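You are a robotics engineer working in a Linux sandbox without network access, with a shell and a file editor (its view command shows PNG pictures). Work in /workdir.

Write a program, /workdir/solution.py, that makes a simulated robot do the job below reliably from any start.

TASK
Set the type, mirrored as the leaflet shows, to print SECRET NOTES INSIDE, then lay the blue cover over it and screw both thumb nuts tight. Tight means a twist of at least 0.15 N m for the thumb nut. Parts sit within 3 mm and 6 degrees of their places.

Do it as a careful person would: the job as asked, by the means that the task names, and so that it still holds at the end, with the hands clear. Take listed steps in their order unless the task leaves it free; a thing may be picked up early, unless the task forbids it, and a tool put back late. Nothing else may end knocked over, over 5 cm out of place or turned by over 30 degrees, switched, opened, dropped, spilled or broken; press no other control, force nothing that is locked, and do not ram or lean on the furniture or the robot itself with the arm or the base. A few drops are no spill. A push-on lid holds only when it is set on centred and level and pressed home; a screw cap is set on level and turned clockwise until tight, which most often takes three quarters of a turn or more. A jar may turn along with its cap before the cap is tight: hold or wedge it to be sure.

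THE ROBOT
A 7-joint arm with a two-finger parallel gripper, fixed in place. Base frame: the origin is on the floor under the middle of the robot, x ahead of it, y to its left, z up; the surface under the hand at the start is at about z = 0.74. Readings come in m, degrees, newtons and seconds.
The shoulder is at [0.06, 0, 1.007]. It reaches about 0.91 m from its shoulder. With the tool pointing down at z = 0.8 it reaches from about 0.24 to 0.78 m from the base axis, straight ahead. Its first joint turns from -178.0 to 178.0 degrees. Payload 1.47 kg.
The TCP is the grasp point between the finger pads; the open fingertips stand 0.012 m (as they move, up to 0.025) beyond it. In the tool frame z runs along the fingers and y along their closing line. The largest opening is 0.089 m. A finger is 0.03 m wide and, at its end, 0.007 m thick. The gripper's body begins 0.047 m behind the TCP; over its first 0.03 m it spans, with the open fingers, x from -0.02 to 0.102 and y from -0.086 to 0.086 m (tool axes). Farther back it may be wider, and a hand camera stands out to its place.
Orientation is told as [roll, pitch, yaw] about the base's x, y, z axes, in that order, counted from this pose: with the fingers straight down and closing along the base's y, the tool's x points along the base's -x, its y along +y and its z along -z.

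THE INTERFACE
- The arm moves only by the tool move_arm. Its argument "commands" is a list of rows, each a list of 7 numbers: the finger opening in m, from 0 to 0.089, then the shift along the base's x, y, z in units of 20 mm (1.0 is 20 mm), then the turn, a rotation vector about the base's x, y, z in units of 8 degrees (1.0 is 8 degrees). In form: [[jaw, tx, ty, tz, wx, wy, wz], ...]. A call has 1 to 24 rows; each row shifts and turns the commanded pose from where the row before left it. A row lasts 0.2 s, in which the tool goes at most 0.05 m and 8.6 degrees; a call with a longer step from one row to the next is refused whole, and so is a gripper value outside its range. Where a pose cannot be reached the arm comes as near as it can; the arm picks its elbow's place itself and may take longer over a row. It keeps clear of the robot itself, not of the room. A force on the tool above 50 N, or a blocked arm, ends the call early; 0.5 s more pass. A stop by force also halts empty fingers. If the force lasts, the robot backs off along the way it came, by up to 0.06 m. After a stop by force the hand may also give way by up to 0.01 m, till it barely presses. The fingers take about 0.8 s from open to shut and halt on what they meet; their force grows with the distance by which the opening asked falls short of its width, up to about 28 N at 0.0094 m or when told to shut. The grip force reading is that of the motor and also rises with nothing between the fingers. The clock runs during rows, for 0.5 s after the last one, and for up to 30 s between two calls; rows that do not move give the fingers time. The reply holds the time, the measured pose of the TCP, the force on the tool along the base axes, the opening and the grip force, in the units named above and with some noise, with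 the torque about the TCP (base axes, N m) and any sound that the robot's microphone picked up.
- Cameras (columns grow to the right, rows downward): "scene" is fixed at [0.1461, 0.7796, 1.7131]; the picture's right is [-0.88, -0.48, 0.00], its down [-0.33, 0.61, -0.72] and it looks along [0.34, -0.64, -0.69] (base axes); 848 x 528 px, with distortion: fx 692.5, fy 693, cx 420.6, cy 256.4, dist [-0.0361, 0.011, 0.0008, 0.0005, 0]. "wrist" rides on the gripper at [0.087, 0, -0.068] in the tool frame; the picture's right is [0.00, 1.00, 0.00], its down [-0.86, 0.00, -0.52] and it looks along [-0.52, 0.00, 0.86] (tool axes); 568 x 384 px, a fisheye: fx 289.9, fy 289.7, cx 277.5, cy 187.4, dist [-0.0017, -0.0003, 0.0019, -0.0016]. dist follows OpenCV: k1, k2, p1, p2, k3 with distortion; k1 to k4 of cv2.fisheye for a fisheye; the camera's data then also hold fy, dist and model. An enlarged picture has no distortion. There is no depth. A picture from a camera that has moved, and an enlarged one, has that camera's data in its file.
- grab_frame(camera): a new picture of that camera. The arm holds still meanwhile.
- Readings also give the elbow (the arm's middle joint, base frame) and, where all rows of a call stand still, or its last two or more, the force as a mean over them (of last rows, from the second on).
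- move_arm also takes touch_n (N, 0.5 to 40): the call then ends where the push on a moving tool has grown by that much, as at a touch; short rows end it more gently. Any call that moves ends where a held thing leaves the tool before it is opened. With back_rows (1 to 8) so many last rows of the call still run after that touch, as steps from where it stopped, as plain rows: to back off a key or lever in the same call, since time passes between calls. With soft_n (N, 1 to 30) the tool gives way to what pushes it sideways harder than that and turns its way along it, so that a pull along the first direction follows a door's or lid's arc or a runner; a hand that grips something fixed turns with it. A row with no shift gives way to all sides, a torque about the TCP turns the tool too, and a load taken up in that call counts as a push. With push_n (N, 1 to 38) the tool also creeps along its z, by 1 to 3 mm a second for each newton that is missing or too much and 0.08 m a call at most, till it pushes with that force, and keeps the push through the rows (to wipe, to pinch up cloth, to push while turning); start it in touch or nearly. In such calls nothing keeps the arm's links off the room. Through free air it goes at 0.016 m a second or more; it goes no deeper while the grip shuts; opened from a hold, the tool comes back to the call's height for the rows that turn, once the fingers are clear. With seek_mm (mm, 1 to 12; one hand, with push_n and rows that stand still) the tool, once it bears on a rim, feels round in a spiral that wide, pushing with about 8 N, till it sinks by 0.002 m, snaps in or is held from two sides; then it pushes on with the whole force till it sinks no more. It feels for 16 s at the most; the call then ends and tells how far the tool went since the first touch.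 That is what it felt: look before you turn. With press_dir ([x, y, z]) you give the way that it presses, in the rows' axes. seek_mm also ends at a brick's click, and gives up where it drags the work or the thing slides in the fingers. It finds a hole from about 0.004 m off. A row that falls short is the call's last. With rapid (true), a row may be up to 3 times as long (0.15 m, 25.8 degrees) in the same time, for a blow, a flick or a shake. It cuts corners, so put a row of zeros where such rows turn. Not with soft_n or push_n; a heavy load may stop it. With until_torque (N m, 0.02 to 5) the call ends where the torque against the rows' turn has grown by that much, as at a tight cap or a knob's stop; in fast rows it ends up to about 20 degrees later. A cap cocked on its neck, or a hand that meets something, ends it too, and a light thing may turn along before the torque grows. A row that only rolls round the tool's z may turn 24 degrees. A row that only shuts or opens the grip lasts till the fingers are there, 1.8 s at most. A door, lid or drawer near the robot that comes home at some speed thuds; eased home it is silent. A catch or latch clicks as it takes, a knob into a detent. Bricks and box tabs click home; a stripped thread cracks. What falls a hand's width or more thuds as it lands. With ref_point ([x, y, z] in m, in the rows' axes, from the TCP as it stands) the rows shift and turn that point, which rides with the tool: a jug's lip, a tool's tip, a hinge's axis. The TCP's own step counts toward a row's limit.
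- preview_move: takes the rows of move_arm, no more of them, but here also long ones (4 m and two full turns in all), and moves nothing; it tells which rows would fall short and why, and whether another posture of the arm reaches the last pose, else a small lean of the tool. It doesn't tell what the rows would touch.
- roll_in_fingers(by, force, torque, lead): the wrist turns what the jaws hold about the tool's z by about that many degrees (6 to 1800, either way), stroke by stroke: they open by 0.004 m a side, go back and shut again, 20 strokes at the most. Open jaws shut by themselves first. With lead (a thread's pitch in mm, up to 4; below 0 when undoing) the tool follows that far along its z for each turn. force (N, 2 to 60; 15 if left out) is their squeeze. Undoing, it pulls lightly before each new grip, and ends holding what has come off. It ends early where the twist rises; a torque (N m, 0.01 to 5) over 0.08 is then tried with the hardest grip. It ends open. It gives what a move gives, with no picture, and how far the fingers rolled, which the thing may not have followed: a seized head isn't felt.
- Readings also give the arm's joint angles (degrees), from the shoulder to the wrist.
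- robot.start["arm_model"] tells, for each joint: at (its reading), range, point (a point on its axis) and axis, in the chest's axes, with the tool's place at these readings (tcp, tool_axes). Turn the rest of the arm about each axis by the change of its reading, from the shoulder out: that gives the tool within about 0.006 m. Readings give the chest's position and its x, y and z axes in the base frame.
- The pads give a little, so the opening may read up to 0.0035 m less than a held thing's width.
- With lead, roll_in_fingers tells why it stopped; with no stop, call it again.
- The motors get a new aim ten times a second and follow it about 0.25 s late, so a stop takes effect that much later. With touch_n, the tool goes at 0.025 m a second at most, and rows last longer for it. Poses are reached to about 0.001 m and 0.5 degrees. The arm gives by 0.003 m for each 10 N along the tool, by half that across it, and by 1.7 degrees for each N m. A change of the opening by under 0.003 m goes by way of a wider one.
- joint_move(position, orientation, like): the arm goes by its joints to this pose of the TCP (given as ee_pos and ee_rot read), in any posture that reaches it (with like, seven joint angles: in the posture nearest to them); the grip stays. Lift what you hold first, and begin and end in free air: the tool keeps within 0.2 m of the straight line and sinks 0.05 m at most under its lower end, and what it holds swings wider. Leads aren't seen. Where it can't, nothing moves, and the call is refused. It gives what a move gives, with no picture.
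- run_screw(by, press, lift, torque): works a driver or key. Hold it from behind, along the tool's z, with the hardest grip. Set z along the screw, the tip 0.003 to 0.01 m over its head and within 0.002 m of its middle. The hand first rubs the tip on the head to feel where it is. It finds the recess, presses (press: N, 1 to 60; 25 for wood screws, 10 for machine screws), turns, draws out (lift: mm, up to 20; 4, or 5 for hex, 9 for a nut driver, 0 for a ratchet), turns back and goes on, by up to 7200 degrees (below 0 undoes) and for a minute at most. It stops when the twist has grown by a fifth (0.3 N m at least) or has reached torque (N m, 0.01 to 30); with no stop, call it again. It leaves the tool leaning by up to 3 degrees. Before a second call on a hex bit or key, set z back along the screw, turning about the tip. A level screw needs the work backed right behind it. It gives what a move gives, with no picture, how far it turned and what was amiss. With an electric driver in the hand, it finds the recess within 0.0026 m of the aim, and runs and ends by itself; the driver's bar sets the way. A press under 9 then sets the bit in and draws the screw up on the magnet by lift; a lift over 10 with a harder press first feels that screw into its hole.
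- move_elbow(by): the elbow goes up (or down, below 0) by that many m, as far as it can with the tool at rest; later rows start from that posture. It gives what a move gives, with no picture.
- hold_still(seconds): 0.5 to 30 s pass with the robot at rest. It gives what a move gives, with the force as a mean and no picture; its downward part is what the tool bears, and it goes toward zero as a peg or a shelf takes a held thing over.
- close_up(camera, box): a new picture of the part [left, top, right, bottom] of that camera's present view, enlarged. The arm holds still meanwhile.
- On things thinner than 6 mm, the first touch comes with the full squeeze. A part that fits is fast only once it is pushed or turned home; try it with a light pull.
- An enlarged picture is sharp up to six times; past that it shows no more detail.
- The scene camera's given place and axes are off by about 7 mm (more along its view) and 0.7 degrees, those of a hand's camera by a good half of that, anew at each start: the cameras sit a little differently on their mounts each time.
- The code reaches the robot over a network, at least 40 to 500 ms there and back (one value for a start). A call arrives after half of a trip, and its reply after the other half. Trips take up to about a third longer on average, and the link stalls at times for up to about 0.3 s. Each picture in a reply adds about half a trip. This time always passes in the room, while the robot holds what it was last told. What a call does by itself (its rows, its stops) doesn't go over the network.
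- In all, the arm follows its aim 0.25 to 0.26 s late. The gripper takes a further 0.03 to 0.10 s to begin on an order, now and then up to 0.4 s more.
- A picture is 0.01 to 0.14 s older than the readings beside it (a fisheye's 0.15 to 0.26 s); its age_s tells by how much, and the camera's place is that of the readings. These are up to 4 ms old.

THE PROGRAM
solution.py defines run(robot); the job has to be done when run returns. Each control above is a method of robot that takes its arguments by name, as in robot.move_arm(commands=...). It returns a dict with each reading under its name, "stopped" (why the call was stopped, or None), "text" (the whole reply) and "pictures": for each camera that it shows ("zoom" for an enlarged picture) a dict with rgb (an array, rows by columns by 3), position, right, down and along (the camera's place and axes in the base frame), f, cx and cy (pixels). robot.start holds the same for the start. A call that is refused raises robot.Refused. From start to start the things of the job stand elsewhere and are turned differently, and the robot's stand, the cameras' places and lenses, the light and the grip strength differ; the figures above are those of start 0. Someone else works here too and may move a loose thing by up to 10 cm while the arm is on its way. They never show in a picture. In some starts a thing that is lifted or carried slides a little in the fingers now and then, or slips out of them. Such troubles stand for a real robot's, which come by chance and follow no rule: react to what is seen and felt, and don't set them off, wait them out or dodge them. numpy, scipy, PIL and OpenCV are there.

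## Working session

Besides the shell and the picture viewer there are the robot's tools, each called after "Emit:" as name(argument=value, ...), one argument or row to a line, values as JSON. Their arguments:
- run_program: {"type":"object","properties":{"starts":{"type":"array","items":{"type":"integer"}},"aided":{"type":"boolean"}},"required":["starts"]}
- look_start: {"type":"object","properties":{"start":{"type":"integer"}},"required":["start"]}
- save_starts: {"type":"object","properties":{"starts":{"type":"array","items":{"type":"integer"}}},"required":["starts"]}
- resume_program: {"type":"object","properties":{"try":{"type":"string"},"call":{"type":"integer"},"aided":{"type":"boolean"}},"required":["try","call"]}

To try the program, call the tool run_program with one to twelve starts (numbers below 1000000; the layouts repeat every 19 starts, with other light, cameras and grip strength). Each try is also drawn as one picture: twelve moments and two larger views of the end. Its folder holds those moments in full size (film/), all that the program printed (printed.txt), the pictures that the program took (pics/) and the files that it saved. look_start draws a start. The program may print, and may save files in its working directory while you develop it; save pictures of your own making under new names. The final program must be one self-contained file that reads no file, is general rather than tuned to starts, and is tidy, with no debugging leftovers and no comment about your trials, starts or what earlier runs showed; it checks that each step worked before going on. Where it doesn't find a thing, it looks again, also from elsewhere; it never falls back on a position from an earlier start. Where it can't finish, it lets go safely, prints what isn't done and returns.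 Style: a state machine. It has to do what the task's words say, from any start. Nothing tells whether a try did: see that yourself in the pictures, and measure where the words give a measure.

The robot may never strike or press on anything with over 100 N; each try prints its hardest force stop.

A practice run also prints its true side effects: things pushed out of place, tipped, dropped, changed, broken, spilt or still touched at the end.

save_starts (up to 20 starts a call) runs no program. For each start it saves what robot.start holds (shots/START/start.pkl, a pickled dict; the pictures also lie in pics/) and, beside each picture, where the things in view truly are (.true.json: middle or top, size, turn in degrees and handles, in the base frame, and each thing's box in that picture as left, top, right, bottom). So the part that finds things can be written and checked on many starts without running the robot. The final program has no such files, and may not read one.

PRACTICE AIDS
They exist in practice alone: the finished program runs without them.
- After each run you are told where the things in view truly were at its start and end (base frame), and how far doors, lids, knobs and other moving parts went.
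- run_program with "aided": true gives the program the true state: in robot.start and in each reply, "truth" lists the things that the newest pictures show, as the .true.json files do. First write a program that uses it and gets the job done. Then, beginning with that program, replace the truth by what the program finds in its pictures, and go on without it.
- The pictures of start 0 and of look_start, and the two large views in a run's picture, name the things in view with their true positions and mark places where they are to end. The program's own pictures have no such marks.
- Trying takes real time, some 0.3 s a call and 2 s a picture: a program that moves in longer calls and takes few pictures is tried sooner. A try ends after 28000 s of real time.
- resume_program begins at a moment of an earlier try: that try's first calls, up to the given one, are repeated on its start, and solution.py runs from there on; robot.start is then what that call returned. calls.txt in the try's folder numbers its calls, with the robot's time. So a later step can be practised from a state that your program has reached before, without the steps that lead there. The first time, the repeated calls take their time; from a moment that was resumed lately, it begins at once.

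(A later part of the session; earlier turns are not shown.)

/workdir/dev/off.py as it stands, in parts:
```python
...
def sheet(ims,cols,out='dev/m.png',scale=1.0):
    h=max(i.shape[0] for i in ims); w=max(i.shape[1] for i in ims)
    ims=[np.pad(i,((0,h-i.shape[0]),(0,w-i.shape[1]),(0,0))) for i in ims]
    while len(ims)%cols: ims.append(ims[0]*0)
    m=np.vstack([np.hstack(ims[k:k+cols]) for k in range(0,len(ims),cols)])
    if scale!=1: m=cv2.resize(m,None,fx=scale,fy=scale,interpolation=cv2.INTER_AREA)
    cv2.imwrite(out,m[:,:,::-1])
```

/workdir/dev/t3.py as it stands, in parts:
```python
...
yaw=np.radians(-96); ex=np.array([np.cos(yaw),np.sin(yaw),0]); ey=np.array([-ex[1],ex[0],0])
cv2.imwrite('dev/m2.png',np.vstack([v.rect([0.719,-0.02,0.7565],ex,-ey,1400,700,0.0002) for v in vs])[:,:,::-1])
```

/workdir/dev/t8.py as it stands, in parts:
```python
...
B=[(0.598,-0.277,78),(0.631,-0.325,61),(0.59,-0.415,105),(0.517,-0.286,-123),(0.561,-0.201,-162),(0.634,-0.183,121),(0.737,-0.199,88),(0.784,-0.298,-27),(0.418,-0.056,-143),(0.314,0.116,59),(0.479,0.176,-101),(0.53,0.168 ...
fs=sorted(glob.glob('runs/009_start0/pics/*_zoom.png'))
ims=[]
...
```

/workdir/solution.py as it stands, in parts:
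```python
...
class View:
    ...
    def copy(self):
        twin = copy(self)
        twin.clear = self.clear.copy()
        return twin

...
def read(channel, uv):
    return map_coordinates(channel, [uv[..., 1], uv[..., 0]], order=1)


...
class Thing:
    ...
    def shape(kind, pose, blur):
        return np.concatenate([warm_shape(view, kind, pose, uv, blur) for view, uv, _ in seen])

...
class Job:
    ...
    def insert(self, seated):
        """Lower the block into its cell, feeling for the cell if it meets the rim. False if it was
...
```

Emit:
run_program(
  starts=[85,86,87,88,89,90,91,92,93,94,95,96],
)

```text
start 85: the program ran to its end; ended at 1178 s after 762 calls; force stops 0; side effects: none; picture: runs/049_start85/film.png
truly, at the start (base frame, m): type block middle [0.44, 0.144, 0.756], turned -179.0 degrees; type block middle [0.564, -0.304, 0.756], turned -111.0 degrees; type block middle [0.339, 0.032, 0.756], turned 28.0 degrees; type block middle [0.592, -0.373, 0.756], turned -173.0 degrees; type block middle [0.391, -0.054, 0.756], turned -20.0 degrees; type block middle [0.418, 0.093, 0.756], turned 60.0 degrees; type block middle [0.416, 0.034, 0.756], turned 53.0 degrees; type block middle [0.733, -0.275, 0.756], turned 25.0 degrees; type block middle [0.638, 0.303, 0.756], turned -173.0 degrees; type block middle [0.452, 0.265, 0.756], turned -42.0 degrees; type block middle [0.424, -0.162, 0.756], turned -21.0 degrees; type block middle [0.541, 0.11, 0.756], turned -58.0 degrees; type block middle [0.456, -0.267, 0.756], turned -52.0 degrees; type block middle [0.66, 0.256, 0.756], turned 139.0 degrees; type block middle [0.507, 0.289, 0.756], turned 76.0 degrees; type block middle [0.669, 0.081, 0.756],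 turned 105.0 degrees
truly, at the end (base frame, m): type block middle [0.556, -0.125, 0.764], turned -90.0 degrees; type block middle [0.556, -0.103, 0.764], turned -90.0 degrees; type block middle [0.556, -0.081, 0.764], turned -90.0 degrees; type block middle [0.556, -0.059, 0.764], turned -90.0 degrees; type block middle [0.482, -0.015, 0.764], turned -90.0 degrees; type block middle [0.556, -0.015, 0.764], turned -90.0 degrees; type block middle [0.519, -0.114, 0.764], turned -90.0 degrees; type block middle [0.519, -0.092, 0.764], turned 90.0 degrees; type block middle [0.519, -0.07, 0.764], turned -90.0 degrees; type block middle [0.519, -0.048, 0.764], turned -90.0 degrees; type block middle [0.482, -0.081, 0.764], turned -90.0 degrees; type block middle [0.482, -0.125, 0.764], turned 90.0 degrees; type block middle [0.482, -0.103, 0.764], turned 90.0 degrees; type block middle [0.519, -0.026, 0.764], turned -90.0 degrees; type block middle [0.482, -0.059, 0.764], turned -90.0 degrees; type block middle [0.482, -0.037, 0.764], turned -90.0 degrees
The type is set, the cover lies on it and both thumb nuts are tight.

start 86: the program ran to its end; ended at 1237 s after 710 calls; force stops 0; side effects: none; picture: runs/049_start86/film.png
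truly, at the start (base frame, m): type block middle [0.452, -0.295, 0.756], turned -61.0 degrees; type block middle [0.414, 0.019, 0.756], turned -153.0 degrees; type block middle [0.585, 0.243, 0.756], turned -127.0 degrees; type block middle [0.577, -0.07, 0.756], turned -175.0 degrees; type block middle [0.499, -0.121, 0.756], turned 11.0 degrees; type block middle [0.582, 0.375, 0.756], turned 44.0 degrees; type block middle [0.672, -0.254, 0.756], turned 140.0 degrees; type block middle [0.431, 0.082, 0.756], turned -51.0 degrees; type block middle [0.365, 0.248, 0.756], turned -172.0 degrees; type block middle [0.621, 0.444, 0.756], turned 75.0 degrees; type block middle [0.498, -0.203, 0.756], turned 85.0 degrees; type block middle [0.522, 0.228, 0.756], turned 53.0 degrees; type block middle [0.427, 0.185, 0.756], turned -34.0 degrees; type block middle [0.721, 0.378, 0.756], turned 131.0 degrees; type block middle [0.439, 0.337, 0.756], turned -140.0 degrees; type block middle [0.39, 0.45, 0.756], turned 119.0 degrees
truly, at the end (base frame, m): type block middle [0.519, 0.124, 0.764], turned -90.0 degrees; type block middle [0.556, 0.046, 0.764], turned -90.0 degrees; type block middle [0.556, 0.068, 0.764], turned -90.0 degrees; type block middle [0.556, 0.09, 0.764], turned -91.0 degrees; type block middle [0.556, 0.112, 0.764], turned -91.0 degrees; type block middle [0.519, 0.079, 0.764], turned -91.0 degrees; type block middle [0.481, 0.047, 0.764], turned -91.0 degrees; type block middle [0.519, 0.058, 0.764], turned -91.0 degrees; type block middle [0.556, 0.134, 0.764], turned -90.0 degrees; type block middle [0.482, 0.135, 0.764], turned -91.0 degrees; type block middle [0.482, 0.069, 0.764], turned -91.0 degrees; type block middle [0.482, 0.025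, 0.764], turned -91.0 degrees; type block middle [0.518, 0.035, 0.764], turned 89.0 degrees; type block middle [0.556, 0.024, 0.764], turned -91.0 degrees; type block middle [0.482, 0.09, 0.764], turned -91.0 degrees; type block middle [0.482, 0.113, 0.764], turned -90.0 degrees
The type is set, the cover lies on it and both thumb nuts are tight.

start 87: the program ran to its end; ended at 1044 s after 670 calls; force stops 0; side effects: none; picture: runs/049_start87/film.png
truly, at the start (base frame, m): type block middle [0.734, -0.233, 0.756], turned 121.0 degrees; type block middle [0.738, -0.133, 0.756], turned -120.0 degrees; type block middle [0.506, 0.178, 0.756], turned -147.0 degrees; type block middle [0.465, -0.262, 0.756], turned 160.0 degrees; type block middle [0.796, 0.144, 0.756], turned -75.0 degrees; type block middle [0.609, 0.31, 0.756], turned -2.0 degrees; type block middle [0.533, -0.169, 0.756], turned 128.0 degrees; type block middle [0.621, -0.182, 0.756], turned 74.0 degrees; type block middle [0.409, 0.049, 0.756], turned -62.0 degrees; type block middle [0.402, 0.322, 0.756], turned -165.0 degrees; type block middle [0.383, -0.09, 0.756], turned 75.0 degrees; type block middle [0.517, 0.263, 0.756], turned -37.0 degrees; type block middle [0.475, 0.086, 0.756], turned -12.0 degrees; type block middle [0.459, 0.375, 0.756], turned -66.0 degrees; type block middle [0.625, 0.399, 0.756], turned 40.0 degrees; type block middle [0.458, 0.162, 0.756], turned -160.0 degrees
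truly, at the end (base frame, m): type block middle [0.532, 0.018, 0.764], turned -90.0 degrees; type block middle [0.606, -0.004, 0.764], turned -90.0 degrees; type block middle [0.606, 0.018, 0.764], turned -90.0 degrees; type block middle [0.606, 0.04, 0.764], turned -90.0 degrees; type block middle [0.532, 0.085, 0.764], turned -91.0 degrees; type block middle [0.569, 0.029, 0.764], turned -90.0 degrees; type block middle [0.532, -0.004, 0.764], turned -90.0 degrees; type block middle [0.569, 0.007, 0.764], turned -90.0 degrees; type block middle [0.606, 0.084, 0.764], turned -90.0 degrees; type block middle [0.569, 0.051, 0.764], turned -91.0 degrees; type block middle [0.606, -0.026, 0.764], turned -90.0 degrees; type block middle [0.532, -0.026, 0.764], turned 90.0 degrees; type block middle [0.569, -0.015, 0.764], turned 90.0 degrees; type block middle [0.569, 0.073, 0.764], turned -90.0 degrees; type block middle [0.532, 0.041, 0.764], turned 90.0 degrees; type block middle [0.532, 0.062, 0.764], turned -90.0 degrees
The type is set, the cover lies on it and both thumb nuts are tight.

start 88: the program ran to its end; ended at 1576 s after 987 calls; force stops 0; side effects: none; picture: runs/049_start88/film.png
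truly, at the start (base frame, m): type block middle [0.804, 0.069, 0.756], turned -161.0 degrees; type block middle [0.603, -0.211, 0.756], turned 116.0 degrees; type block middle [0.542, 0.365, 0.756], turned 148.0 degrees; type block middle [0.696, -0.242, 0.756], turned 40.0 degrees; type block middle [0.37, -0.097, 0.756], turned 7.0 degrees; type block middle [0.686, 0.257, 0.756], turned 47.0 degrees; type block middle [0.478, -0.006, 0.756], turned -44.0 degrees; type block middle [0.536, -0.291, 0.756], turned -86.0 degrees; type block middle [0.408, 0.134, 0.756], turned -35.0 degrees; type block middle [0.466, 0.065, 0.756], turned -57.0 degrees; type block middle [0.792, -0.195, 0.756], turned -166.0 degrees; type block middle [0.701, 0.145, 0.756], turned 149.0 degrees; type block middle [0.733, -0.182, 0.756], turned -82.0 degrees; type block middle [0.81, 0.138, 0.756], turned 80.0 degrees; type block middle [0.669, 0.208, 0.756], turned 81.0 degrees; type block middle [0.42, 0.007, 0.756], turned 143.0 degrees
truly, at the end (base frame, m): type block middle [0.603, -0.076, 0.764], turned -91.0 degrees; type block middle [0.604, 0.012, 0.764], turned -91.0 degrees; type block middle [0.604, -0.032, 0.764], turned -91.0 degrees; type block middle [0.604, -0.011, 0.764], turned -91.0 degrees; type block middle [0.567, 0.001, 0.764], turned -91.0 degrees; type block middle [0.567, -0.021, 0.764], turned -91.0 degrees; type block middle [0.566, -0.065, 0.764], turned 89.0 degrees; type block middle [0.567, -0.043, 0.764], turned 89.0 degrees; type block middle [0.604, 0.034, 0.764], turned -91.0 degrees; type block middle [0.603, -0.054, 0.764], turned -91.0 degrees; type block middle [0.567, 0.023, 0.764], turned -91.0 degrees; type block middle [0.529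, -0.075, 0.764], turned -91.0 degrees; type block middle [0.529, -0.053, 0.764], turned 89.0 degrees; type block middle [0.53, -0.031, 0.764], turned -91.0 degrees; type block middle [0.53, -0.009, 0.764], turned -91.0 degrees; type block middle [0.53, 0.013, 0.764], turned -91.0 degrees
The type is set, the cover lies on it and both thumb nuts are tight.

start 89: the program ran to its end; ended at 1229 s after 778 calls; force stops 0; side effects: none; picture: runs/049_start89/film.png
truly, at the start (base frame, m): type block middle [0.396, 0.161, 0.756], turned 170.0 degrees; type block middle [0.359, -0.07, 0.756], turned 135.0 degrees; type block middle [0.621, 0.234, 0.756], turned -142.0 degrees; type block middle [0.431, -0.144, 0.756], turned -174.0 degrees; type block middle [0.381, 0.034, 0.756], turned -155.0 degrees; type block middle [0.524, 0.327, 0.756], turned 87.0 degrees; type block middle [0.428, -0.268, 0.756], turned 110.0 degrees; type block middle [0.617, -0.122, 0.756], turned 82.0 degrees; type block middle [0.566, 0.396, 0.756], turned 83.0 degrees; type block middle [0.68, -0.161, 0.756], turned 4.0 degrees; type block middle [0.411, -0.091, 0.756], turned -74.0 degrees; type block middle [0.473, 0.27, 0.756], turned -21.0 degrees; type block middle [0.65, -0.256, 0.756], turned -128.0 degrees; type block middle [0.595, 0.31, 0.756], turned 172.0 degrees; type block middle [0.474, 0.465, 0.756], turned 170.0 degrees; type block middle [0.43, 0.058, 0.756], turned -175.0 degrees
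truly, at the end (base frame, m): type block middle [0.552, 0.023, 0.764], turned -90.0 degrees; type block middle [0.553, 0.11, 0.764], turned -90.0 degrees; type block middle [0.552, 0.066, 0.764], turned -90.0 degrees; type block middle [0.553, 0.089, 0.764], turned -90.0 degrees; type block middle [0.552, 0.045, 0.764], turned -90.0 degrees; type block middle [0.553, 0.132, 0.764], turned -90.0 degrees; type block middle [0.515, 0.034, 0.764], turned -90.0 degrees; type block middle [0.515, 0.056, 0.764], turned -91.0 degrees; type block middle [0.516, 0.078, 0.764], turned -90.0 degrees; type block middle [0.516, 0.1, 0.764], turned -90.0 degrees; type block middle [0.516, 0.122, 0.764], turned -90.0 degrees; type block middle [0.478, 0.023, 0.764], turned 90.0 degrees; type block middle [0.478, 0.045, 0.764], turned 89.0 degrees; type block middle [0.478, 0.067, 0.764], turned -90.0 degrees; type block middle [0.479, 0.089, 0.764], turned -90.0 degrees; type block middle [0.479, 0.111, 0.764], turned -90.0 degrees
The type is set, the cover lies on it and both thumb nuts are tight.

start 90: the program ran to its end; ended at 1320 s after 796 calls; force stops 0; side effects: none; picture: runs/049_start90/film.png
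truly, at the start (base frame, m): type block middle [0.544, -0.319, 0.756], turned 42.0 degrees; type block middle [0.519, -0.365, 0.756], turned 26.0 degrees; type block middle [0.449, 0.022, 0.756], turned 36.0 degrees; type block middle [0.673, -0.371, 0.756], turned -127.0 degrees; type block middle [0.735, -0.431, 0.756], turned -33.0 degrees; type block middle [0.679, 0.14, 0.756], turned -159.0 degrees; type block middle [0.562, -0.448, 0.756], turned -89.0 degrees; type block middle [0.435, -0.256, 0.756], turned -175.0 degrees; type block middle [0.81, -0.061, 0.756], turned -177.0 degrees; type block middle [0.481, -0.048, 0.756], turned -173.0 degrees; type block middle [0.533, -0.275, 0.756], turned 71.0 degrees; type block middle [0.797, 0.041, 0.756], turned -78.0 degrees; type block middle [0.63, -0.271, 0.756], turned 60.0 degrees; type block middle [0.726, 0.167, 0.756], turned 90.0 degrees; type block middle [0.497, 0.037, 0.756], turned -86.0 degrees; type block middle [0.411, -0.111, 0.756], turned 52.0 degrees
truly, at the end (base frame, m): type block middle [0.566, -0.076, 0.764], turned -90.0 degrees; type block middle [0.567, -0.097, 0.764], turned -90.0 degrees; type block middle [0.604, -0.13, 0.764], turned -90.0 degrees; type block middle [0.604, -0.108, 0.764], turned -90.0 degrees; type block middle [0.53, -0.065, 0.764], turned -90.0 degrees; type block middle [0.603, -0.064, 0.764], turned -90.0 degrees; type block middle [0.53, -0.152, 0.764], turned 90.0 degrees; type block middle [0.567, -0.141, 0.764], turned 90.0 degrees; type block middle [0.567, -0.119, 0.764], turned -90.0 degrees; type block middle [0.604, -0.152, 0.764], turned -90.0 degrees; type block middle [0.604, -0.174, 0.764], turned -90.0 degrees; type block middle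 [0.53, -0.108, 0.764], turned 90.0 degrees; type block middle [0.567, -0.163, 0.764], turned -90.0 degrees; type block middle [0.53, -0.131, 0.764], turned -90.0 degrees; type block middle [0.53, -0.174, 0.764], turned 90.0 degrees; type block middle [0.53, -0.087, 0.764], turned -90.0 degrees
The type is set, the cover lies on it and both thumb nuts are tight.

start 91: the program ran to its end; ended at 1250 s after 721 calls; force stops 0; side effects: none; picture: runs/049_start91/film.png
truly, at the start (base frame, m): type block middle [0.568, 0.051, 0.756], turned -82.0 degrees; type block middle [0.392, -0.008, 0.756], turned -119.0 degrees; type block middle [0.557, 0.6, 0.756], turned 120.0 degrees; type block middle [0.421, -0.059, 0.756], turned 23.0 degrees; type block middle [0.697, 0.107, 0.756], turned -85.0 degrees; type block middle [0.62, 0.461, 0.756], turned 161.0 degrees; type block middle [0.366, 0.254, 0.756], turned -113.0 degrees; type block middle [0.572, 0.109, 0.756], turned 55.0 degrees; type block middle [0.383, 0.55, 0.756], turned -52.0 degrees; type block middle [0.519, 0.447, 0.756], turned -5.0 degrees; type block middle [0.468, 0.083, 0.756], turned -99.0 degrees; type block middle [0.757, 0.411, 0.756], turned -156.0 degrees; type block middle [0.714, 0.028, 0.756], turned -170.0 degrees; type block middle [0.571, 0.437, 0.756], turned 96.0 degrees; type block middle [0.412, 0.301, 0.756], turned 43.0 degrees; type block middle [0.73, 0.48, 0.756], turned 58.0 degrees
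truly, at the end (base frame, m): type block middle [0.481, 0.266, 0.764], turned -89.0 degrees; type block middle [0.517, 0.299, 0.764], turned -89.0 degrees; type block middle [0.555, 0.267, 0.764], turned -89.0 degrees; type block middle [0.555, 0.289, 0.764], turned -89.0 degrees; type block middle [0.554, 0.311, 0.764], turned -89.0 degrees; type block middle [0.518, 0.277, 0.764], turned -89.0 degrees; type block middle [0.519, 0.233, 0.764], turned 91.0 degrees; type block middle [0.518, 0.255, 0.764], turned -89.0 degrees; type block middle [0.554, 0.333, 0.764], turned -89.0 degrees; type block middle [0.555, 0.245, 0.764], turned -89.0 degrees; type block middle [0.517, 0.321, 0.764], turned -89.0 degrees; type block middle [0.481, 0.288, 0.764], turned -89.0 degrees; type block middle [0.481, 0.244, 0.764], turned -89.0 degrees; type block middle [0.555, 0.223, 0.764], turned -89.0 degrees; type block middle [0.482, 0.222, 0.764], turned 91.0 degrees; type block middle [0.48, 0.31, 0.764], turned -89.0 degrees
The type is set, the cover lies on it and both thumb nuts are tight.

start 92: the program ran to its end; ended at 1330 s after 792 calls; force stops 0; side effects: none; picture: runs/049_start92/film.png
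truly, at the start (base frame, m): type block middle [0.448, -0.03, 0.756], turned 33.0 degrees; type block middle [0.612, -0.224, 0.756], turned 149.0 degrees; type block middle [0.782, 0.191, 0.756], turned -178.0 degrees; type block middle [0.417, -0.162, 0.756], turned 69.0 degrees; type block middle [0.405, -0.1, 0.756], turned 125.0 degrees; type block middle [0.561, 0.214, 0.756], turned -142.0 degrees; type block middle [0.575, -0.331, 0.756], turned -179.0 degrees; type block middle [0.399, -0.335, 0.756], turned -20.0 degrees; type block middle [0.672, 0.163, 0.756], turned -94.0 degrees; type block middle [0.457, 0.184, 0.756], turned -136.0 degrees; type block middle [0.452, -0.377, 0.756], turned 120.0 degrees; type block middle [0.483, 0.129, 0.756], turned 61.0 degrees; type block middle [0.629, -0.354, 0.756], turned -88.0 degrees; type block middle [0.86, 0.164, 0.756], turned -72.0 degrees; type block middle [0.651, 0.31, 0.756], turned -8.0 degrees; type block middle [0.752, 0.072, 0.756], turned 96.0 degrees
truly, at the end (base frame, m): type block middle [0.598, -0.122, 0.764], turned -93.0 degrees; type block middle [0.599, -0.1, 0.764], turned -93.0 degrees; type block middle [0.599, -0.078, 0.764], turned -93.0 degrees; type block middle [0.601, -0.056, 0.764], turned -93.0 degrees; type block middle [0.602, -0.034, 0.764], turned -93.0 degrees; type block middle [0.563, -0.065, 0.764], turned -93.0 degrees; type block middle [0.561, -0.109, 0.764], turned -93.0 degrees; type block middle [0.562, -0.087, 0.764], turned 87.0 degrees; type block middle [0.603, -0.012, 0.764], turned -93.0 degrees; type block middle [0.565, -0.043, 0.764], turned -93.0 degrees; type block middle [0.566, -0.021, 0.764], turned -93.0 degrees; type block middle [0.524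, -0.118, 0.764], turned -93.0 degrees; type block middle [0.525, -0.096, 0.764], turned 87.0 degrees; type block middle [0.526, -0.074, 0.764], turned -93.0 degrees; type block middle [0.527, -0.052, 0.764], turned 87.0 degrees; type block middle [0.528, -0.031, 0.764], turned -93.0 degrees
The type is set, the cover lies on it and both thumb nuts are tight.

start 93: the program ran to its end; ended at 1183 s after 747 calls; force stops 0; side effects: none; picture: runs/049_start93/film.png
truly, at the start (base frame, m): type block middle [0.612, -0.203, 0.756], turned -10.0 degrees; type block middle [0.602, -0.136, 0.756], turned 39.0 degrees; type block middle [0.586, 0.258, 0.756], turned 82.0 degrees; type block middle [0.792, -0.142, 0.756], turned 120.0 degrees; type block middle [0.621, -0.289, 0.756], turned 105.0 degrees; type block middle [0.826, 0.341, 0.756], turned -36.0 degrees; type block middle [0.458, 0.008, 0.756], turned 26.0 degrees; type block middle [0.701, -0.135, 0.756], turned -68.0 degrees; type block middle [0.389, 0.328, 0.756], turned 42.0 degrees; type block middle [0.689, 0.354, 0.756], turned -79.0 degrees; type block middle [0.561, -0.217, 0.756], turned 164.0 degrees; type block middle [0.707, 0.298, 0.756], turned 1.0 degrees; type block middle [0.474, -0.201, 0.756], turned -105.0 degrees; type block middle [0.626, 0.291, 0.756], turned -14.0 degrees; type block middle [0.459, 0.225, 0.756], turned 110.0 degrees; type block middle [0.519, 0.386, 0.756], turned 159.0 degrees
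truly, at the end (base frame, m): type block middle [0.531, 0.069, 0.764], turned -91.0 degrees; type block middle [0.605, 0.112, 0.764], turned -91.0 degrees; type block middle [0.605, 0.068, 0.764], turned -91.0 degrees; type block middle [0.605, 0.09, 0.764], turned -91.0 degrees; type block middle [0.568, 0.102, 0.764], turned -91.0 degrees; type block middle [0.568, 0.079, 0.764], turned -90.0 degrees; type block middle [0.567, 0.035, 0.764], turned -91.0 degrees; type block middle [0.568, 0.058, 0.764], turned 89.0 degrees; type block middle [0.605, 0.134, 0.764], turned -91.0 degrees; type block middle [0.532, 0.135, 0.764], turned -90.0 degrees; type block middle [0.604, 0.024, 0.764], turned -91.0 degrees; type block middle [0.531, 0.091, 0.764], turned -91.0 degrees; type block middle [0.531, 0.047, 0.764], turned 89.0 degrees; type block middle [0.568, 0.123, 0.764], turned -90.0 degrees; type block middle [0.53, 0.025, 0.764], turned -91.0 degrees; type block middle [0.531, 0.113, 0.764], turned -91.0 degrees
The type is set, the cover lies on it and both thumb nuts are tight.

start 94: the program ran to its end; ended at 1231 s after 753 calls; force stops 0; side effects: none; picture: runs/049_start94/film.png
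truly, at the start (base frame, m): type block middle [0.693, -0.199, 0.756], turned 158.0 degrees; type block middle [0.535, -0.242, 0.756], turned 41.0 degrees; type block middle [0.579, 0.396, 0.756], turned 113.0 degrees; type block middle [0.435, -0.015, 0.756], turned 101.0 degrees; type block middle [0.813, -0.083, 0.756], turned -18.0 degrees; type block middle [0.747, 0.182, 0.756], turned -131.0 degrees; type block middle [0.427, -0.257, 0.756], turned -117.0 degrees; type block middle [0.618, -0.26, 0.756], turned 159.0 degrees; type block middle [0.42, 0.399, 0.756], turned 76.0 degrees; type block middle [0.646, 0.374, 0.756], turned 27.0 degrees; type block middle [0.464, -0.158, 0.756], turned 96.0 degrees; type block middle [0.616, 0.24, 0.756], turned 41.0 degrees; type block middle [0.767, -0.122, 0.756], turned -90.0 degrees; type block middle [0.672, 0.315, 0.756], turned 89.0 degrees; type block middle [0.753, 0.365, 0.756], turned -89.0 degrees; type block middle [0.414, 0.251, 0.756], turned -103.0 degrees
truly, at the end (base frame, m): type block middle [0.568, 0.074, 0.764], turned -90.0 degrees; type block middle [0.605, -0.003, 0.764], turned -90.0 degrees; type block middle [0.605, 0.019, 0.764], turned -90.0 degrees; type block middle [0.605, 0.04, 0.764], turned -90.0 degrees; type block middle [0.605, 0.062, 0.764], turned -90.0 degrees; type block middle [0.568, 0.03, 0.764], turned -90.0 degrees; type block middle [0.568, -0.014, 0.764], turned 89.0 degrees; type block middle [0.568, 0.008, 0.764], turned -90.0 degrees; type block middle [0.605, 0.084, 0.764], turned -90.0 degrees; type block middle [0.531, 0.085, 0.764], turned -90.0 degrees; type block middle [0.605, -0.026, 0.764], turned -90.0 degrees; type block middle [0.531, -0.025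, 0.764], turned 90.0 degrees; type block middle [0.531, -0.003, 0.764], turned 90.0 degrees; type block middle [0.531, 0.019, 0.764], turned -90.0 degrees; type block middle [0.531, 0.041, 0.764], turned 90.0 degrees; type block middle [0.531, 0.063, 0.764], turned -90.0 degrees
The type is set, the cover lies on it and both thumb nuts are tight.

start 95: the program ran to its end; ended at 1215 s after 692 calls; force stops 0; side effects: none; picture: runs/049_start95/film.png
truly, at the start (base frame, m): type block middle [0.598, -0.277, 0.756], turned 78.0 degrees; type block middle [0.784, -0.298, 0.756], turned -27.0 degrees; type block middle [0.314, 0.116, 0.756], turned 59.0 degrees; type block middle [0.737, -0.199, 0.756], turned 88.0 degrees; type block middle [0.56, -0.201, 0.756], turned -162.0 degrees; type block middle [0.53, 0.168, 0.756], turned -27.0 degrees; type block middle [0.59, -0.415, 0.756], turned 105.0 degrees; type block middle [0.634, -0.183, 0.756], turned 121.0 degrees; type block middle [0.651, 0.155, 0.756], turned -9.0 degrees; type block middle [0.681, 0.26, 0.756], turned -79.0 degrees; type block middle [0.517, -0.287, 0.756], turned -123.0 degrees; type block middle [0.596, 0.161, 0.756], turned 16.0 degrees; type block middle [0.631, -0.326, 0.756], turned 61.0 degrees; type block middle [0.596, 0.338, 0.756], turned -25.0 degrees; type block middle [0.418, -0.056, 0.756], turned -143.0 degrees; type block middle [0.479, 0.176, 0.756], turned -101.0 degrees
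truly, at the end (base frame, m): type block middle [0.605, -0.076, 0.764], turned -89.0 degrees; type block middle [0.567, 0.001, 0.764], turned -90.0 degrees; type block middle [0.604, -0.032, 0.764], turned -90.0 degrees; type block middle [0.604, -0.01, 0.764], turned -90.0 degrees; type block middle [0.604, -0.054, 0.764], turned -89.0 degrees; type block middle [0.604, 0.034, 0.764], turned -89.0 degrees; type block middle [0.531, -0.055, 0.764], turned -90.0 degrees; type block middle [0.568, -0.043, 0.764], turned -89.0 degrees; type block middle [0.567, -0.021, 0.764], turned -89.0 degrees; type block middle [0.604, 0.012, 0.764], turned -89.0 degrees; type block middle [0.567, 0.023, 0.764], turned -89.0 degrees; type block middle [0.53, -0.01, 0.764], turned 91.0 degrees; type block middle [0.568, -0.065, 0.764], turned -89.0 degrees; type block middle [0.531, -0.033, 0.764], turned -89.0 degrees; type block middle [0.531, -0.077, 0.764], turned 91.0 degrees; type block middle [0.53, 0.011, 0.764], turned -89.0 degrees
The type is set, the cover lies on it and both thumb nuts are tight.

start 96: the program ran to its end; ended at 1288 s after 781 calls; force stops 0; side effects: none; picture: runs/049_start96/film.png
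truly, at the start (base frame, m): type block middle [0.404, 0.146, 0.756], turned 100.0 degrees; type block middle [0.438, -0.154, 0.756], turned -156.0 degrees; type block middle [0.759, 0.241, 0.756], turned 105.0 degrees; type block middle [0.548, -0.144, 0.756], turned -85.0 degrees; type block middle [0.594, -0.118, 0.756], turned -54.0 degrees; type block middle [0.543, 0.409, 0.756], turned -39.0 degrees; type block middle [0.377, -0.135, 0.756], turned -151.0 degrees; type block middle [0.655, -0.111, 0.756], turned -17.0 degrees; type block middle [0.496, 0.365, 0.756], turned -31.0 degrees; type block middle [0.768, 0.297, 0.756], turned -72.0 degrees; type block middle [0.766, -0.167, 0.756], turned 56.0 degrees; type block middle [0.402, -0.072, 0.756], turned -94.0 degrees; type block middle [0.741, -0.088, 0.756], turned 2.0 degrees; type block middle [0.433, 0.251, 0.756], turned -111.0 degrees; type block middle [0.65, 0.432, 0.756], turned -128.0 degrees; type block middle [0.429, 0.194, 0.756], turned 41.0 degrees
truly, at the end (base frame, m): type block middle [0.605, 0.025, 0.764], turned -90.0 degrees; type block middle [0.568, 0.101, 0.764], turned -90.0 degrees; type block middle [0.605, 0.068, 0.764], turned -90.0 degrees; type block middle [0.605, 0.09, 0.764], turned -90.0 degrees; type block middle [0.605, 0.112, 0.764], turned -90.0 degrees; type block middle [0.568, 0.079, 0.764], turned -90.0 degrees; type block middle [0.531, 0.046, 0.764], turned 91.0 degrees; type block middle [0.568, 0.057, 0.764], turned 90.0 degrees; type block middle [0.605, 0.134, 0.764], turned -90.0 degrees; type block middle [0.531, 0.134, 0.764], turned -90.0 degrees; type block middle [0.531, 0.068, 0.764], turned -90.0 degrees; type block middle [0.531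, 0.024, 0.764], turned 90.0 degrees; type block middle [0.568, 0.035, 0.764], turned 90.0 degrees; type block middle [0.568, 0.123, 0.764], turned -90.0 degrees; type block middle [0.531, 0.09, 0.764], turned -90.0 degrees; type block middle [0.531, 0.112, 0.764], turned -90.0 degrees
The type is set, the cover lies on it and both thumb nuts are tight.
```

```bash
cd /workdir && cat dev/off.py | head -50; ls runs/049_start85/pics | sort -n | tail -5; tail -25 runs/049_start85/calls.txt | cut -c1-330
```

```text
import sys,json,glob,time,os; import numpy as np, cv2
import types
S=types.ModuleType('S'); sys.modules['S']=S
exec(''.join(open(f).read() for f in sorted(glob.glob('/workdir/src/[a-z]_*.py'))),S.__dict__)
globals().update({k:v for k,v in S.__dict__.items() if not k.startswith('__')})
def pic(path):
    d=json.load(open(path[:-4]+'.json')); d['rgb']=cv2.imread(path)[:,:,::-1].copy(); return d
def view(path,opening=0.089,mount=np.zeros(6),white=np.ones(3,np.float32)):
    return View(pic(path),opening,np.asarray(mount),np.asarray(white,np.float32))
def white_of(path):
    rgb=pic(path)['rgb'][60:230,120:450].reshape(-1,3).astype(np.float32); w=np.median(rgb/(rgb.mean(1,keepdims=True)+1e-3),0); return w
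def draw(v,pts,img=None,col=(255,0,255)):
    img=v.picture['rgb'].copy() if img is None else img
    for p in v.project(pts):
        if np.all(np.abs(p)<1e4): cv2.circle(img,(int(round(p[0]*8)),int(round(p[1]*8))),8,col,-1,cv2.LINE_AA,3)
    return img
def sheet(ims,cols,out='dev/m.png',scale=1.0):
    h=max(i.shape[0] for i in ims); w=max(i.shape[1] for i in ims)
    ims=[np.pad(i,((0,h-i.shape[0]),(0,w-i.shape[1]),(0,0))) for i in ims]
    while len(ims)%cols: ims.append(ims[0]*0)
    m=np.vstack([np.hstack(ims[k:k+cols]) for k in range(0,len(ims),cols)])
    if scale!=1: m=cv2.resize(m,None,fx=scale,fy=scale,interpolation=cv2.INTER_AREA)
    cv2.imwrite(out,m[:,:,::-1])
813_zoom.png
818_zoom.json
818_zoom.png
821_zoom.json
821_zoom.png
738 1134.9 s move_arm
739 1143.3 s roll_in_fingers
740 1143.4 s close_up
741 1144.2 s move_arm
742 1146.6 s move_arm
743 1147.8 s move_arm
744 1147.8 s close_up
745 1148.9 s move_arm
746 1149.9 s move_arm
747 1150.9 s move_arm
748 1152.1 s move_arm
749 1152.8 s move_arm
750 1153.8 s move_arm
751 1154.7 s move_arm
752 1155.5 s move_arm
753 1156.7 s move_arm
754 1156.7 s close_up
755 1160.2 s move_arm
756 1161.2 s move_arm
757 1162.2 s move_arm
758 1174.3 s roll_in_fingers
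759 1174.4 s close_up
760 1175.6 s move_arm
761 1178.2 s move_arm
762 1178.3 s close_up
```

```bash
cd /workdir && cat src/c_arm.py
```

```text
# ---------------------------------------------------------------- the arm

def upward(by):
    """A row that goes straight up, or down below 0."""
    return by * UP, np.zeros(3)


class Arm:
    """Moves and pictures. It keeps the measured pose, and the aim from which rows count."""

    def __init__(self, robot):
        self.robot = robot
        self.lens = robot.start["pictures"]["wrist"]
        self.mount = np.zeros(6)
        self.white = np.ones(3, np.float32)
        self.bias = np.zeros(3)
        self.jaw = OPEN
        self.calls = 0  #DBG
        self.note(robot.start)

    def note(self, reply, aim=None):
        """Take in a reply; False if the call was stopped or fell short."""
        self.reply = reply
        roll, pitch, yaw = reply["ee_rot"]
        self.pose = frame(reply["ee_pos"] + self.bias, yaw, pitch, roll)
        self.width = reply["width"]
        done = not reply["stopped"] and "out of reach" not in reply["text"]
        self.aim = aim if done and aim is not None else self.pose
        extra = [l[:150] for l in reply['text'].split('\n') if not l.startswith(('time', 'ee_', 'contact_f', 'ft_t', 'width', 'finger_f', 'joint', 'elbow', 'chest', 'mean force'))]  #DBG
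        log('   #%d' % self.calls, 't', reply['time'], place_of(self.pose), reply['ee_rot'], 'e', ((place_of(self.pose) - place_of(self.aim)) * 1000).round(1), 'F', reply['contact_force'], 'Tz', reply['ft_torque'][2], 'w', reply['width'], 'q', [round(q) for q in reply['joint angles']], *extra); self.calls += 1  #DBG
        return done

    def send(self, rows, **options):
        """Run rows of (shift, turn); False if they were stopped or fell short."""
        for first in range(0, len(rows), 24):
            aim, commands = self.aim.copy(), []
            for shift, turn in rows[first:first + 24]:
                aim[:3, 3] += shift
                aim[:3, :3] = Rotation.from_rotvec(turn, degrees=True).as_matrix() @ aim[:3, :3]
                commands.append([float(x) for x in (self.jaw, *shift / 0.02, *turn / 8)])
            reply = self.robot.move_arm(commands=commands, **options)
            if not self.note(reply, None if "push_n" in options else aim):
                return False
        return True

    def follow(self, poses, rest=0, **options):
        rows = []
        for shift, turn in map(step_from, [self.aim] + poses, poses):
            count = int(max(np.linalg.norm(shift) / 0.049, np.linalg.norm(turn) / 8.5)) + 1
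            rows += [(shift / count, turn / count)] * count
        done = self.send(rows + [STILL] * rest, **options)
        if done and rest:
            self.aim = shifted(self.aim, 0.2 * (place_of(self.pose) - place_of(self.aim)))
        return done

    def go(self, goal, rest=0, **options):
        return self.follow(between(self.aim, goal), rest, **options)

    def feel(self, goal, force=5.0, stride=0.005, rest=0):
        """Go slowly and stop at a touch; False if something was touched."""
        return self.follow(between(self.aim, goal, stride), rest, touch_n=force)

    def lower(self, by, force, stride=0.0025):
        """Go straight down and stop at a touch; False if something was touched."""
        count = int(by / stride) + 1
        return self.send([upward(-by / count)] * count, touch_n=force)

    def withdraw(self, by):
        """Ease off the push and go straight up; False if what is held sticks."""
        self.send([upward(GIVE * np.clip(self.reply["contact_force"][2], 0, 10)), STILL])
        free = self.send([upward(by / 6)] * 6 + [STILL], touch_n=3.0)
        self.aim = self.pose
        return free

    def seek(self, width, force=8.0):
        """Bear down and feel round, that many mm wide; False if it felt to no end."""
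        return not self.send([STILL] * 3, push_n=force, seek_mm=width, press_dir=[0.0, 0.0, -1.0])

    def roll(self, by, stride=24.0, **options):
        """Turn about the tool's own axis, below 0 clockwise; False if that was stopped."""
        count = int(abs(by) / (stride - 0.1)) + 1
        return self.send([(np.zeros(3), by / count * self.aim[:3, 2])] * count, **options)

    def twist(self, torque):
        """Turn what is between the fingers clockwise; False if it didn't take that torque."""
        reply = self.robot.roll_in_fingers(by=120, force=30, torque=torque, lead=1000 * THREAD)
        self.note(reply)
        self.jaw = self.width
        return "rose to the torque" in (reply["stopped"] or "")

    def settle(self, goal, tolerance=0.0003, tries=5, turn_tolerance=0.3):
        """Work off the little that the joints' friction leaves of a move."""
        for _ in range(tries):
            shift, turn = step_from(self.pose, goal)
            there = np.hypot(*shift[:2]) < tolerance and abs(shift[2]) < 0.0008
            force = np.linalg.norm(self.reply["contact_force"])
            blocked = np.linalg.norm(shift) > 0.01 or force > 4
            if blocked or there and abs(turn).max() < turn_tolerance:
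                break
            turn = np.clip(turn, -4, 4) * (abs(turn) > turn_tolerance / 2)
            self.send([(0.6 * shift, 0.8 * turn), STILL])

    def jump(self, goal):
        """Go by the joints, into the posture with the elbow up; False if there is no way."""
        like = [azimuth(place_of(goal)), 20, 0, 100, 0, 70, 180 - twist_of(goal)]
        try:
            reply = self.robot.joint_move(
                position=[float(x) for x in place_of(goal) - self.bias],
                orientation=[0.0, float(pitch_of(goal)), float(yaw_of(goal))],
                like=[float(x) for x in like])
        except self.robot.Refused:
            log("JUMP REFUSED", place_of(goal), yaw_of(goal), pitch_of(goal))  #DBG
            return False
        self.note(reply, goal)
        self.send([STILL])
        return True

    def mind_elbow(self, limit):
        """Bring the elbow back up if it has swung farther aside than that."""
        wrist = apply(self.pose, WRIST_BACK * UP)
        aside = frame(yaw=azimuth(wrist))[:3, 1] @ (self.reply["elbow"] - SHOULDER)
        if abs(aside) > limit:
            self.note(self.robot.move_elbow(by=0.2))

    def is_tangled(self):
        """Whether the wrist has turned over or the first joints work against each other."""
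        first, second, third, _, fifth, sixth, _ = self.reply["joint angles"]
        return sixth < 0 or second < -80 or abs(first) > 150 or max(abs(third), abs(fifth)) > 100

    def grip(self, jaw):
        self.jaw = jaw
        self.send([STILL])
        return self.width

    def look(self, point=None, half=142):
        """A whole wrist picture, or an enlarged one of half that many pixels around a point."""
        if point is None:
            picture = self.robot.grab_frame(camera="wrist")["pictures"]["wrist"]
        else:
            ray = CAMERA_AXES @ (apply(inverse(self.pose), point) - CAMERA_AT)
            size = np.array(self.lens["rgb"].shape[1::-1])
            middle = np.clip(pixels(self.lens, ray), half, size - half)
            box = [int(x) for x in (*(middle - half), *(middle + half))]
            picture = self.robot.close_up(camera="wrist", box=box)["pictures"]["zoom"]
        view = View(picture, self.width, self.mount, self.white)
        off = place_of(view.hand) - place_of(self.pose)
        log('   #%d picture' % self.calls, 'off', (off * 1000).round(1), 'opening', self.width); self.calls += 1  #DBG
        self.bias = self.bias + 0.3 * np.clip(off, -0.001, 0.001)
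        return view
```

```bash
cd /workdir && cat > dev/ends.py <<'EOF'
import sys; sys.path.insert(0,'dev')
from off import *
import re
pre=sys.argv[1]
runs=sorted(glob.glob(f'runs/{pre}_start*'),key=lambda r:int(r.split('start')[1]))
ims=[];film=[]
for r in runs:
    ps=sorted(glob.glob(r+'/pics/*_zoom.png'),key=lambda p:int(os.path.basename(p).split('_')[0]))
    im=cv2.imread(ps[-1])[:,:,::-1]; h,w=im.shape[:2]
    im=cv2.resize(im[int(h*.2):int(h*.8)],(520,312),interpolation=cv2.INTER_AREA).copy()
    cv2.putText(im,r.split('start')[1],(5,25),0,0.9,(255,0,0),2); ims.append(im)
    f=cv2.imread(sorted(glob.glob(r+'/film/*.png'))[-1])[:,:,::-1]; f=cv2.resize(f,(520,325),interpolation=cv2.INTER_AREA).copy()
    cv2.putText(f,r.split('start')[1],(5,25),0,0.9,(255,0,0),2); film.append(f)
    calls=open(r+'/calls.txt').read()
    print(r,len(ps),'rolls',calls.count('roll_in_fingers'))
sheet(ims,3,'dev/m.png'); sheet(film,3,'dev/m2.png')
EOF
python3 dev/ends.py 049; cat runs/049_start85/pics/821_zoom.json; cmp solution.py runs/049_start85/solution.py && echo same
```

```text
runs/049_start85 121 rolls 5
runs/049_start86 117 rolls 5
runs/049_start87 109 rolls 4
runs/049_start88 186 rolls 5
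runs/049_start89 124 rolls 7
runs/049_start90 128 rolls 6
runs/049_start91 111 rolls 4
runs/049_start92 132 rolls 5
runs/049_start93 119 rolls 5
runs/049_start94 124 rolls 4
runs/049_start95 108 rolls 4
runs/049_start96 124 rolls 4
{"position": [0.4968, -0.0706, 0.9806], "right": [-0.0039, -1.0, 0.0006], "down": [-0.9944, 0.004, 0.1053], "along": [-0.1053, -0.0001, -0.9944], "f": 368.1, "cx": 287.2, "cy": 332.5, "age_s": 0.203}same
```

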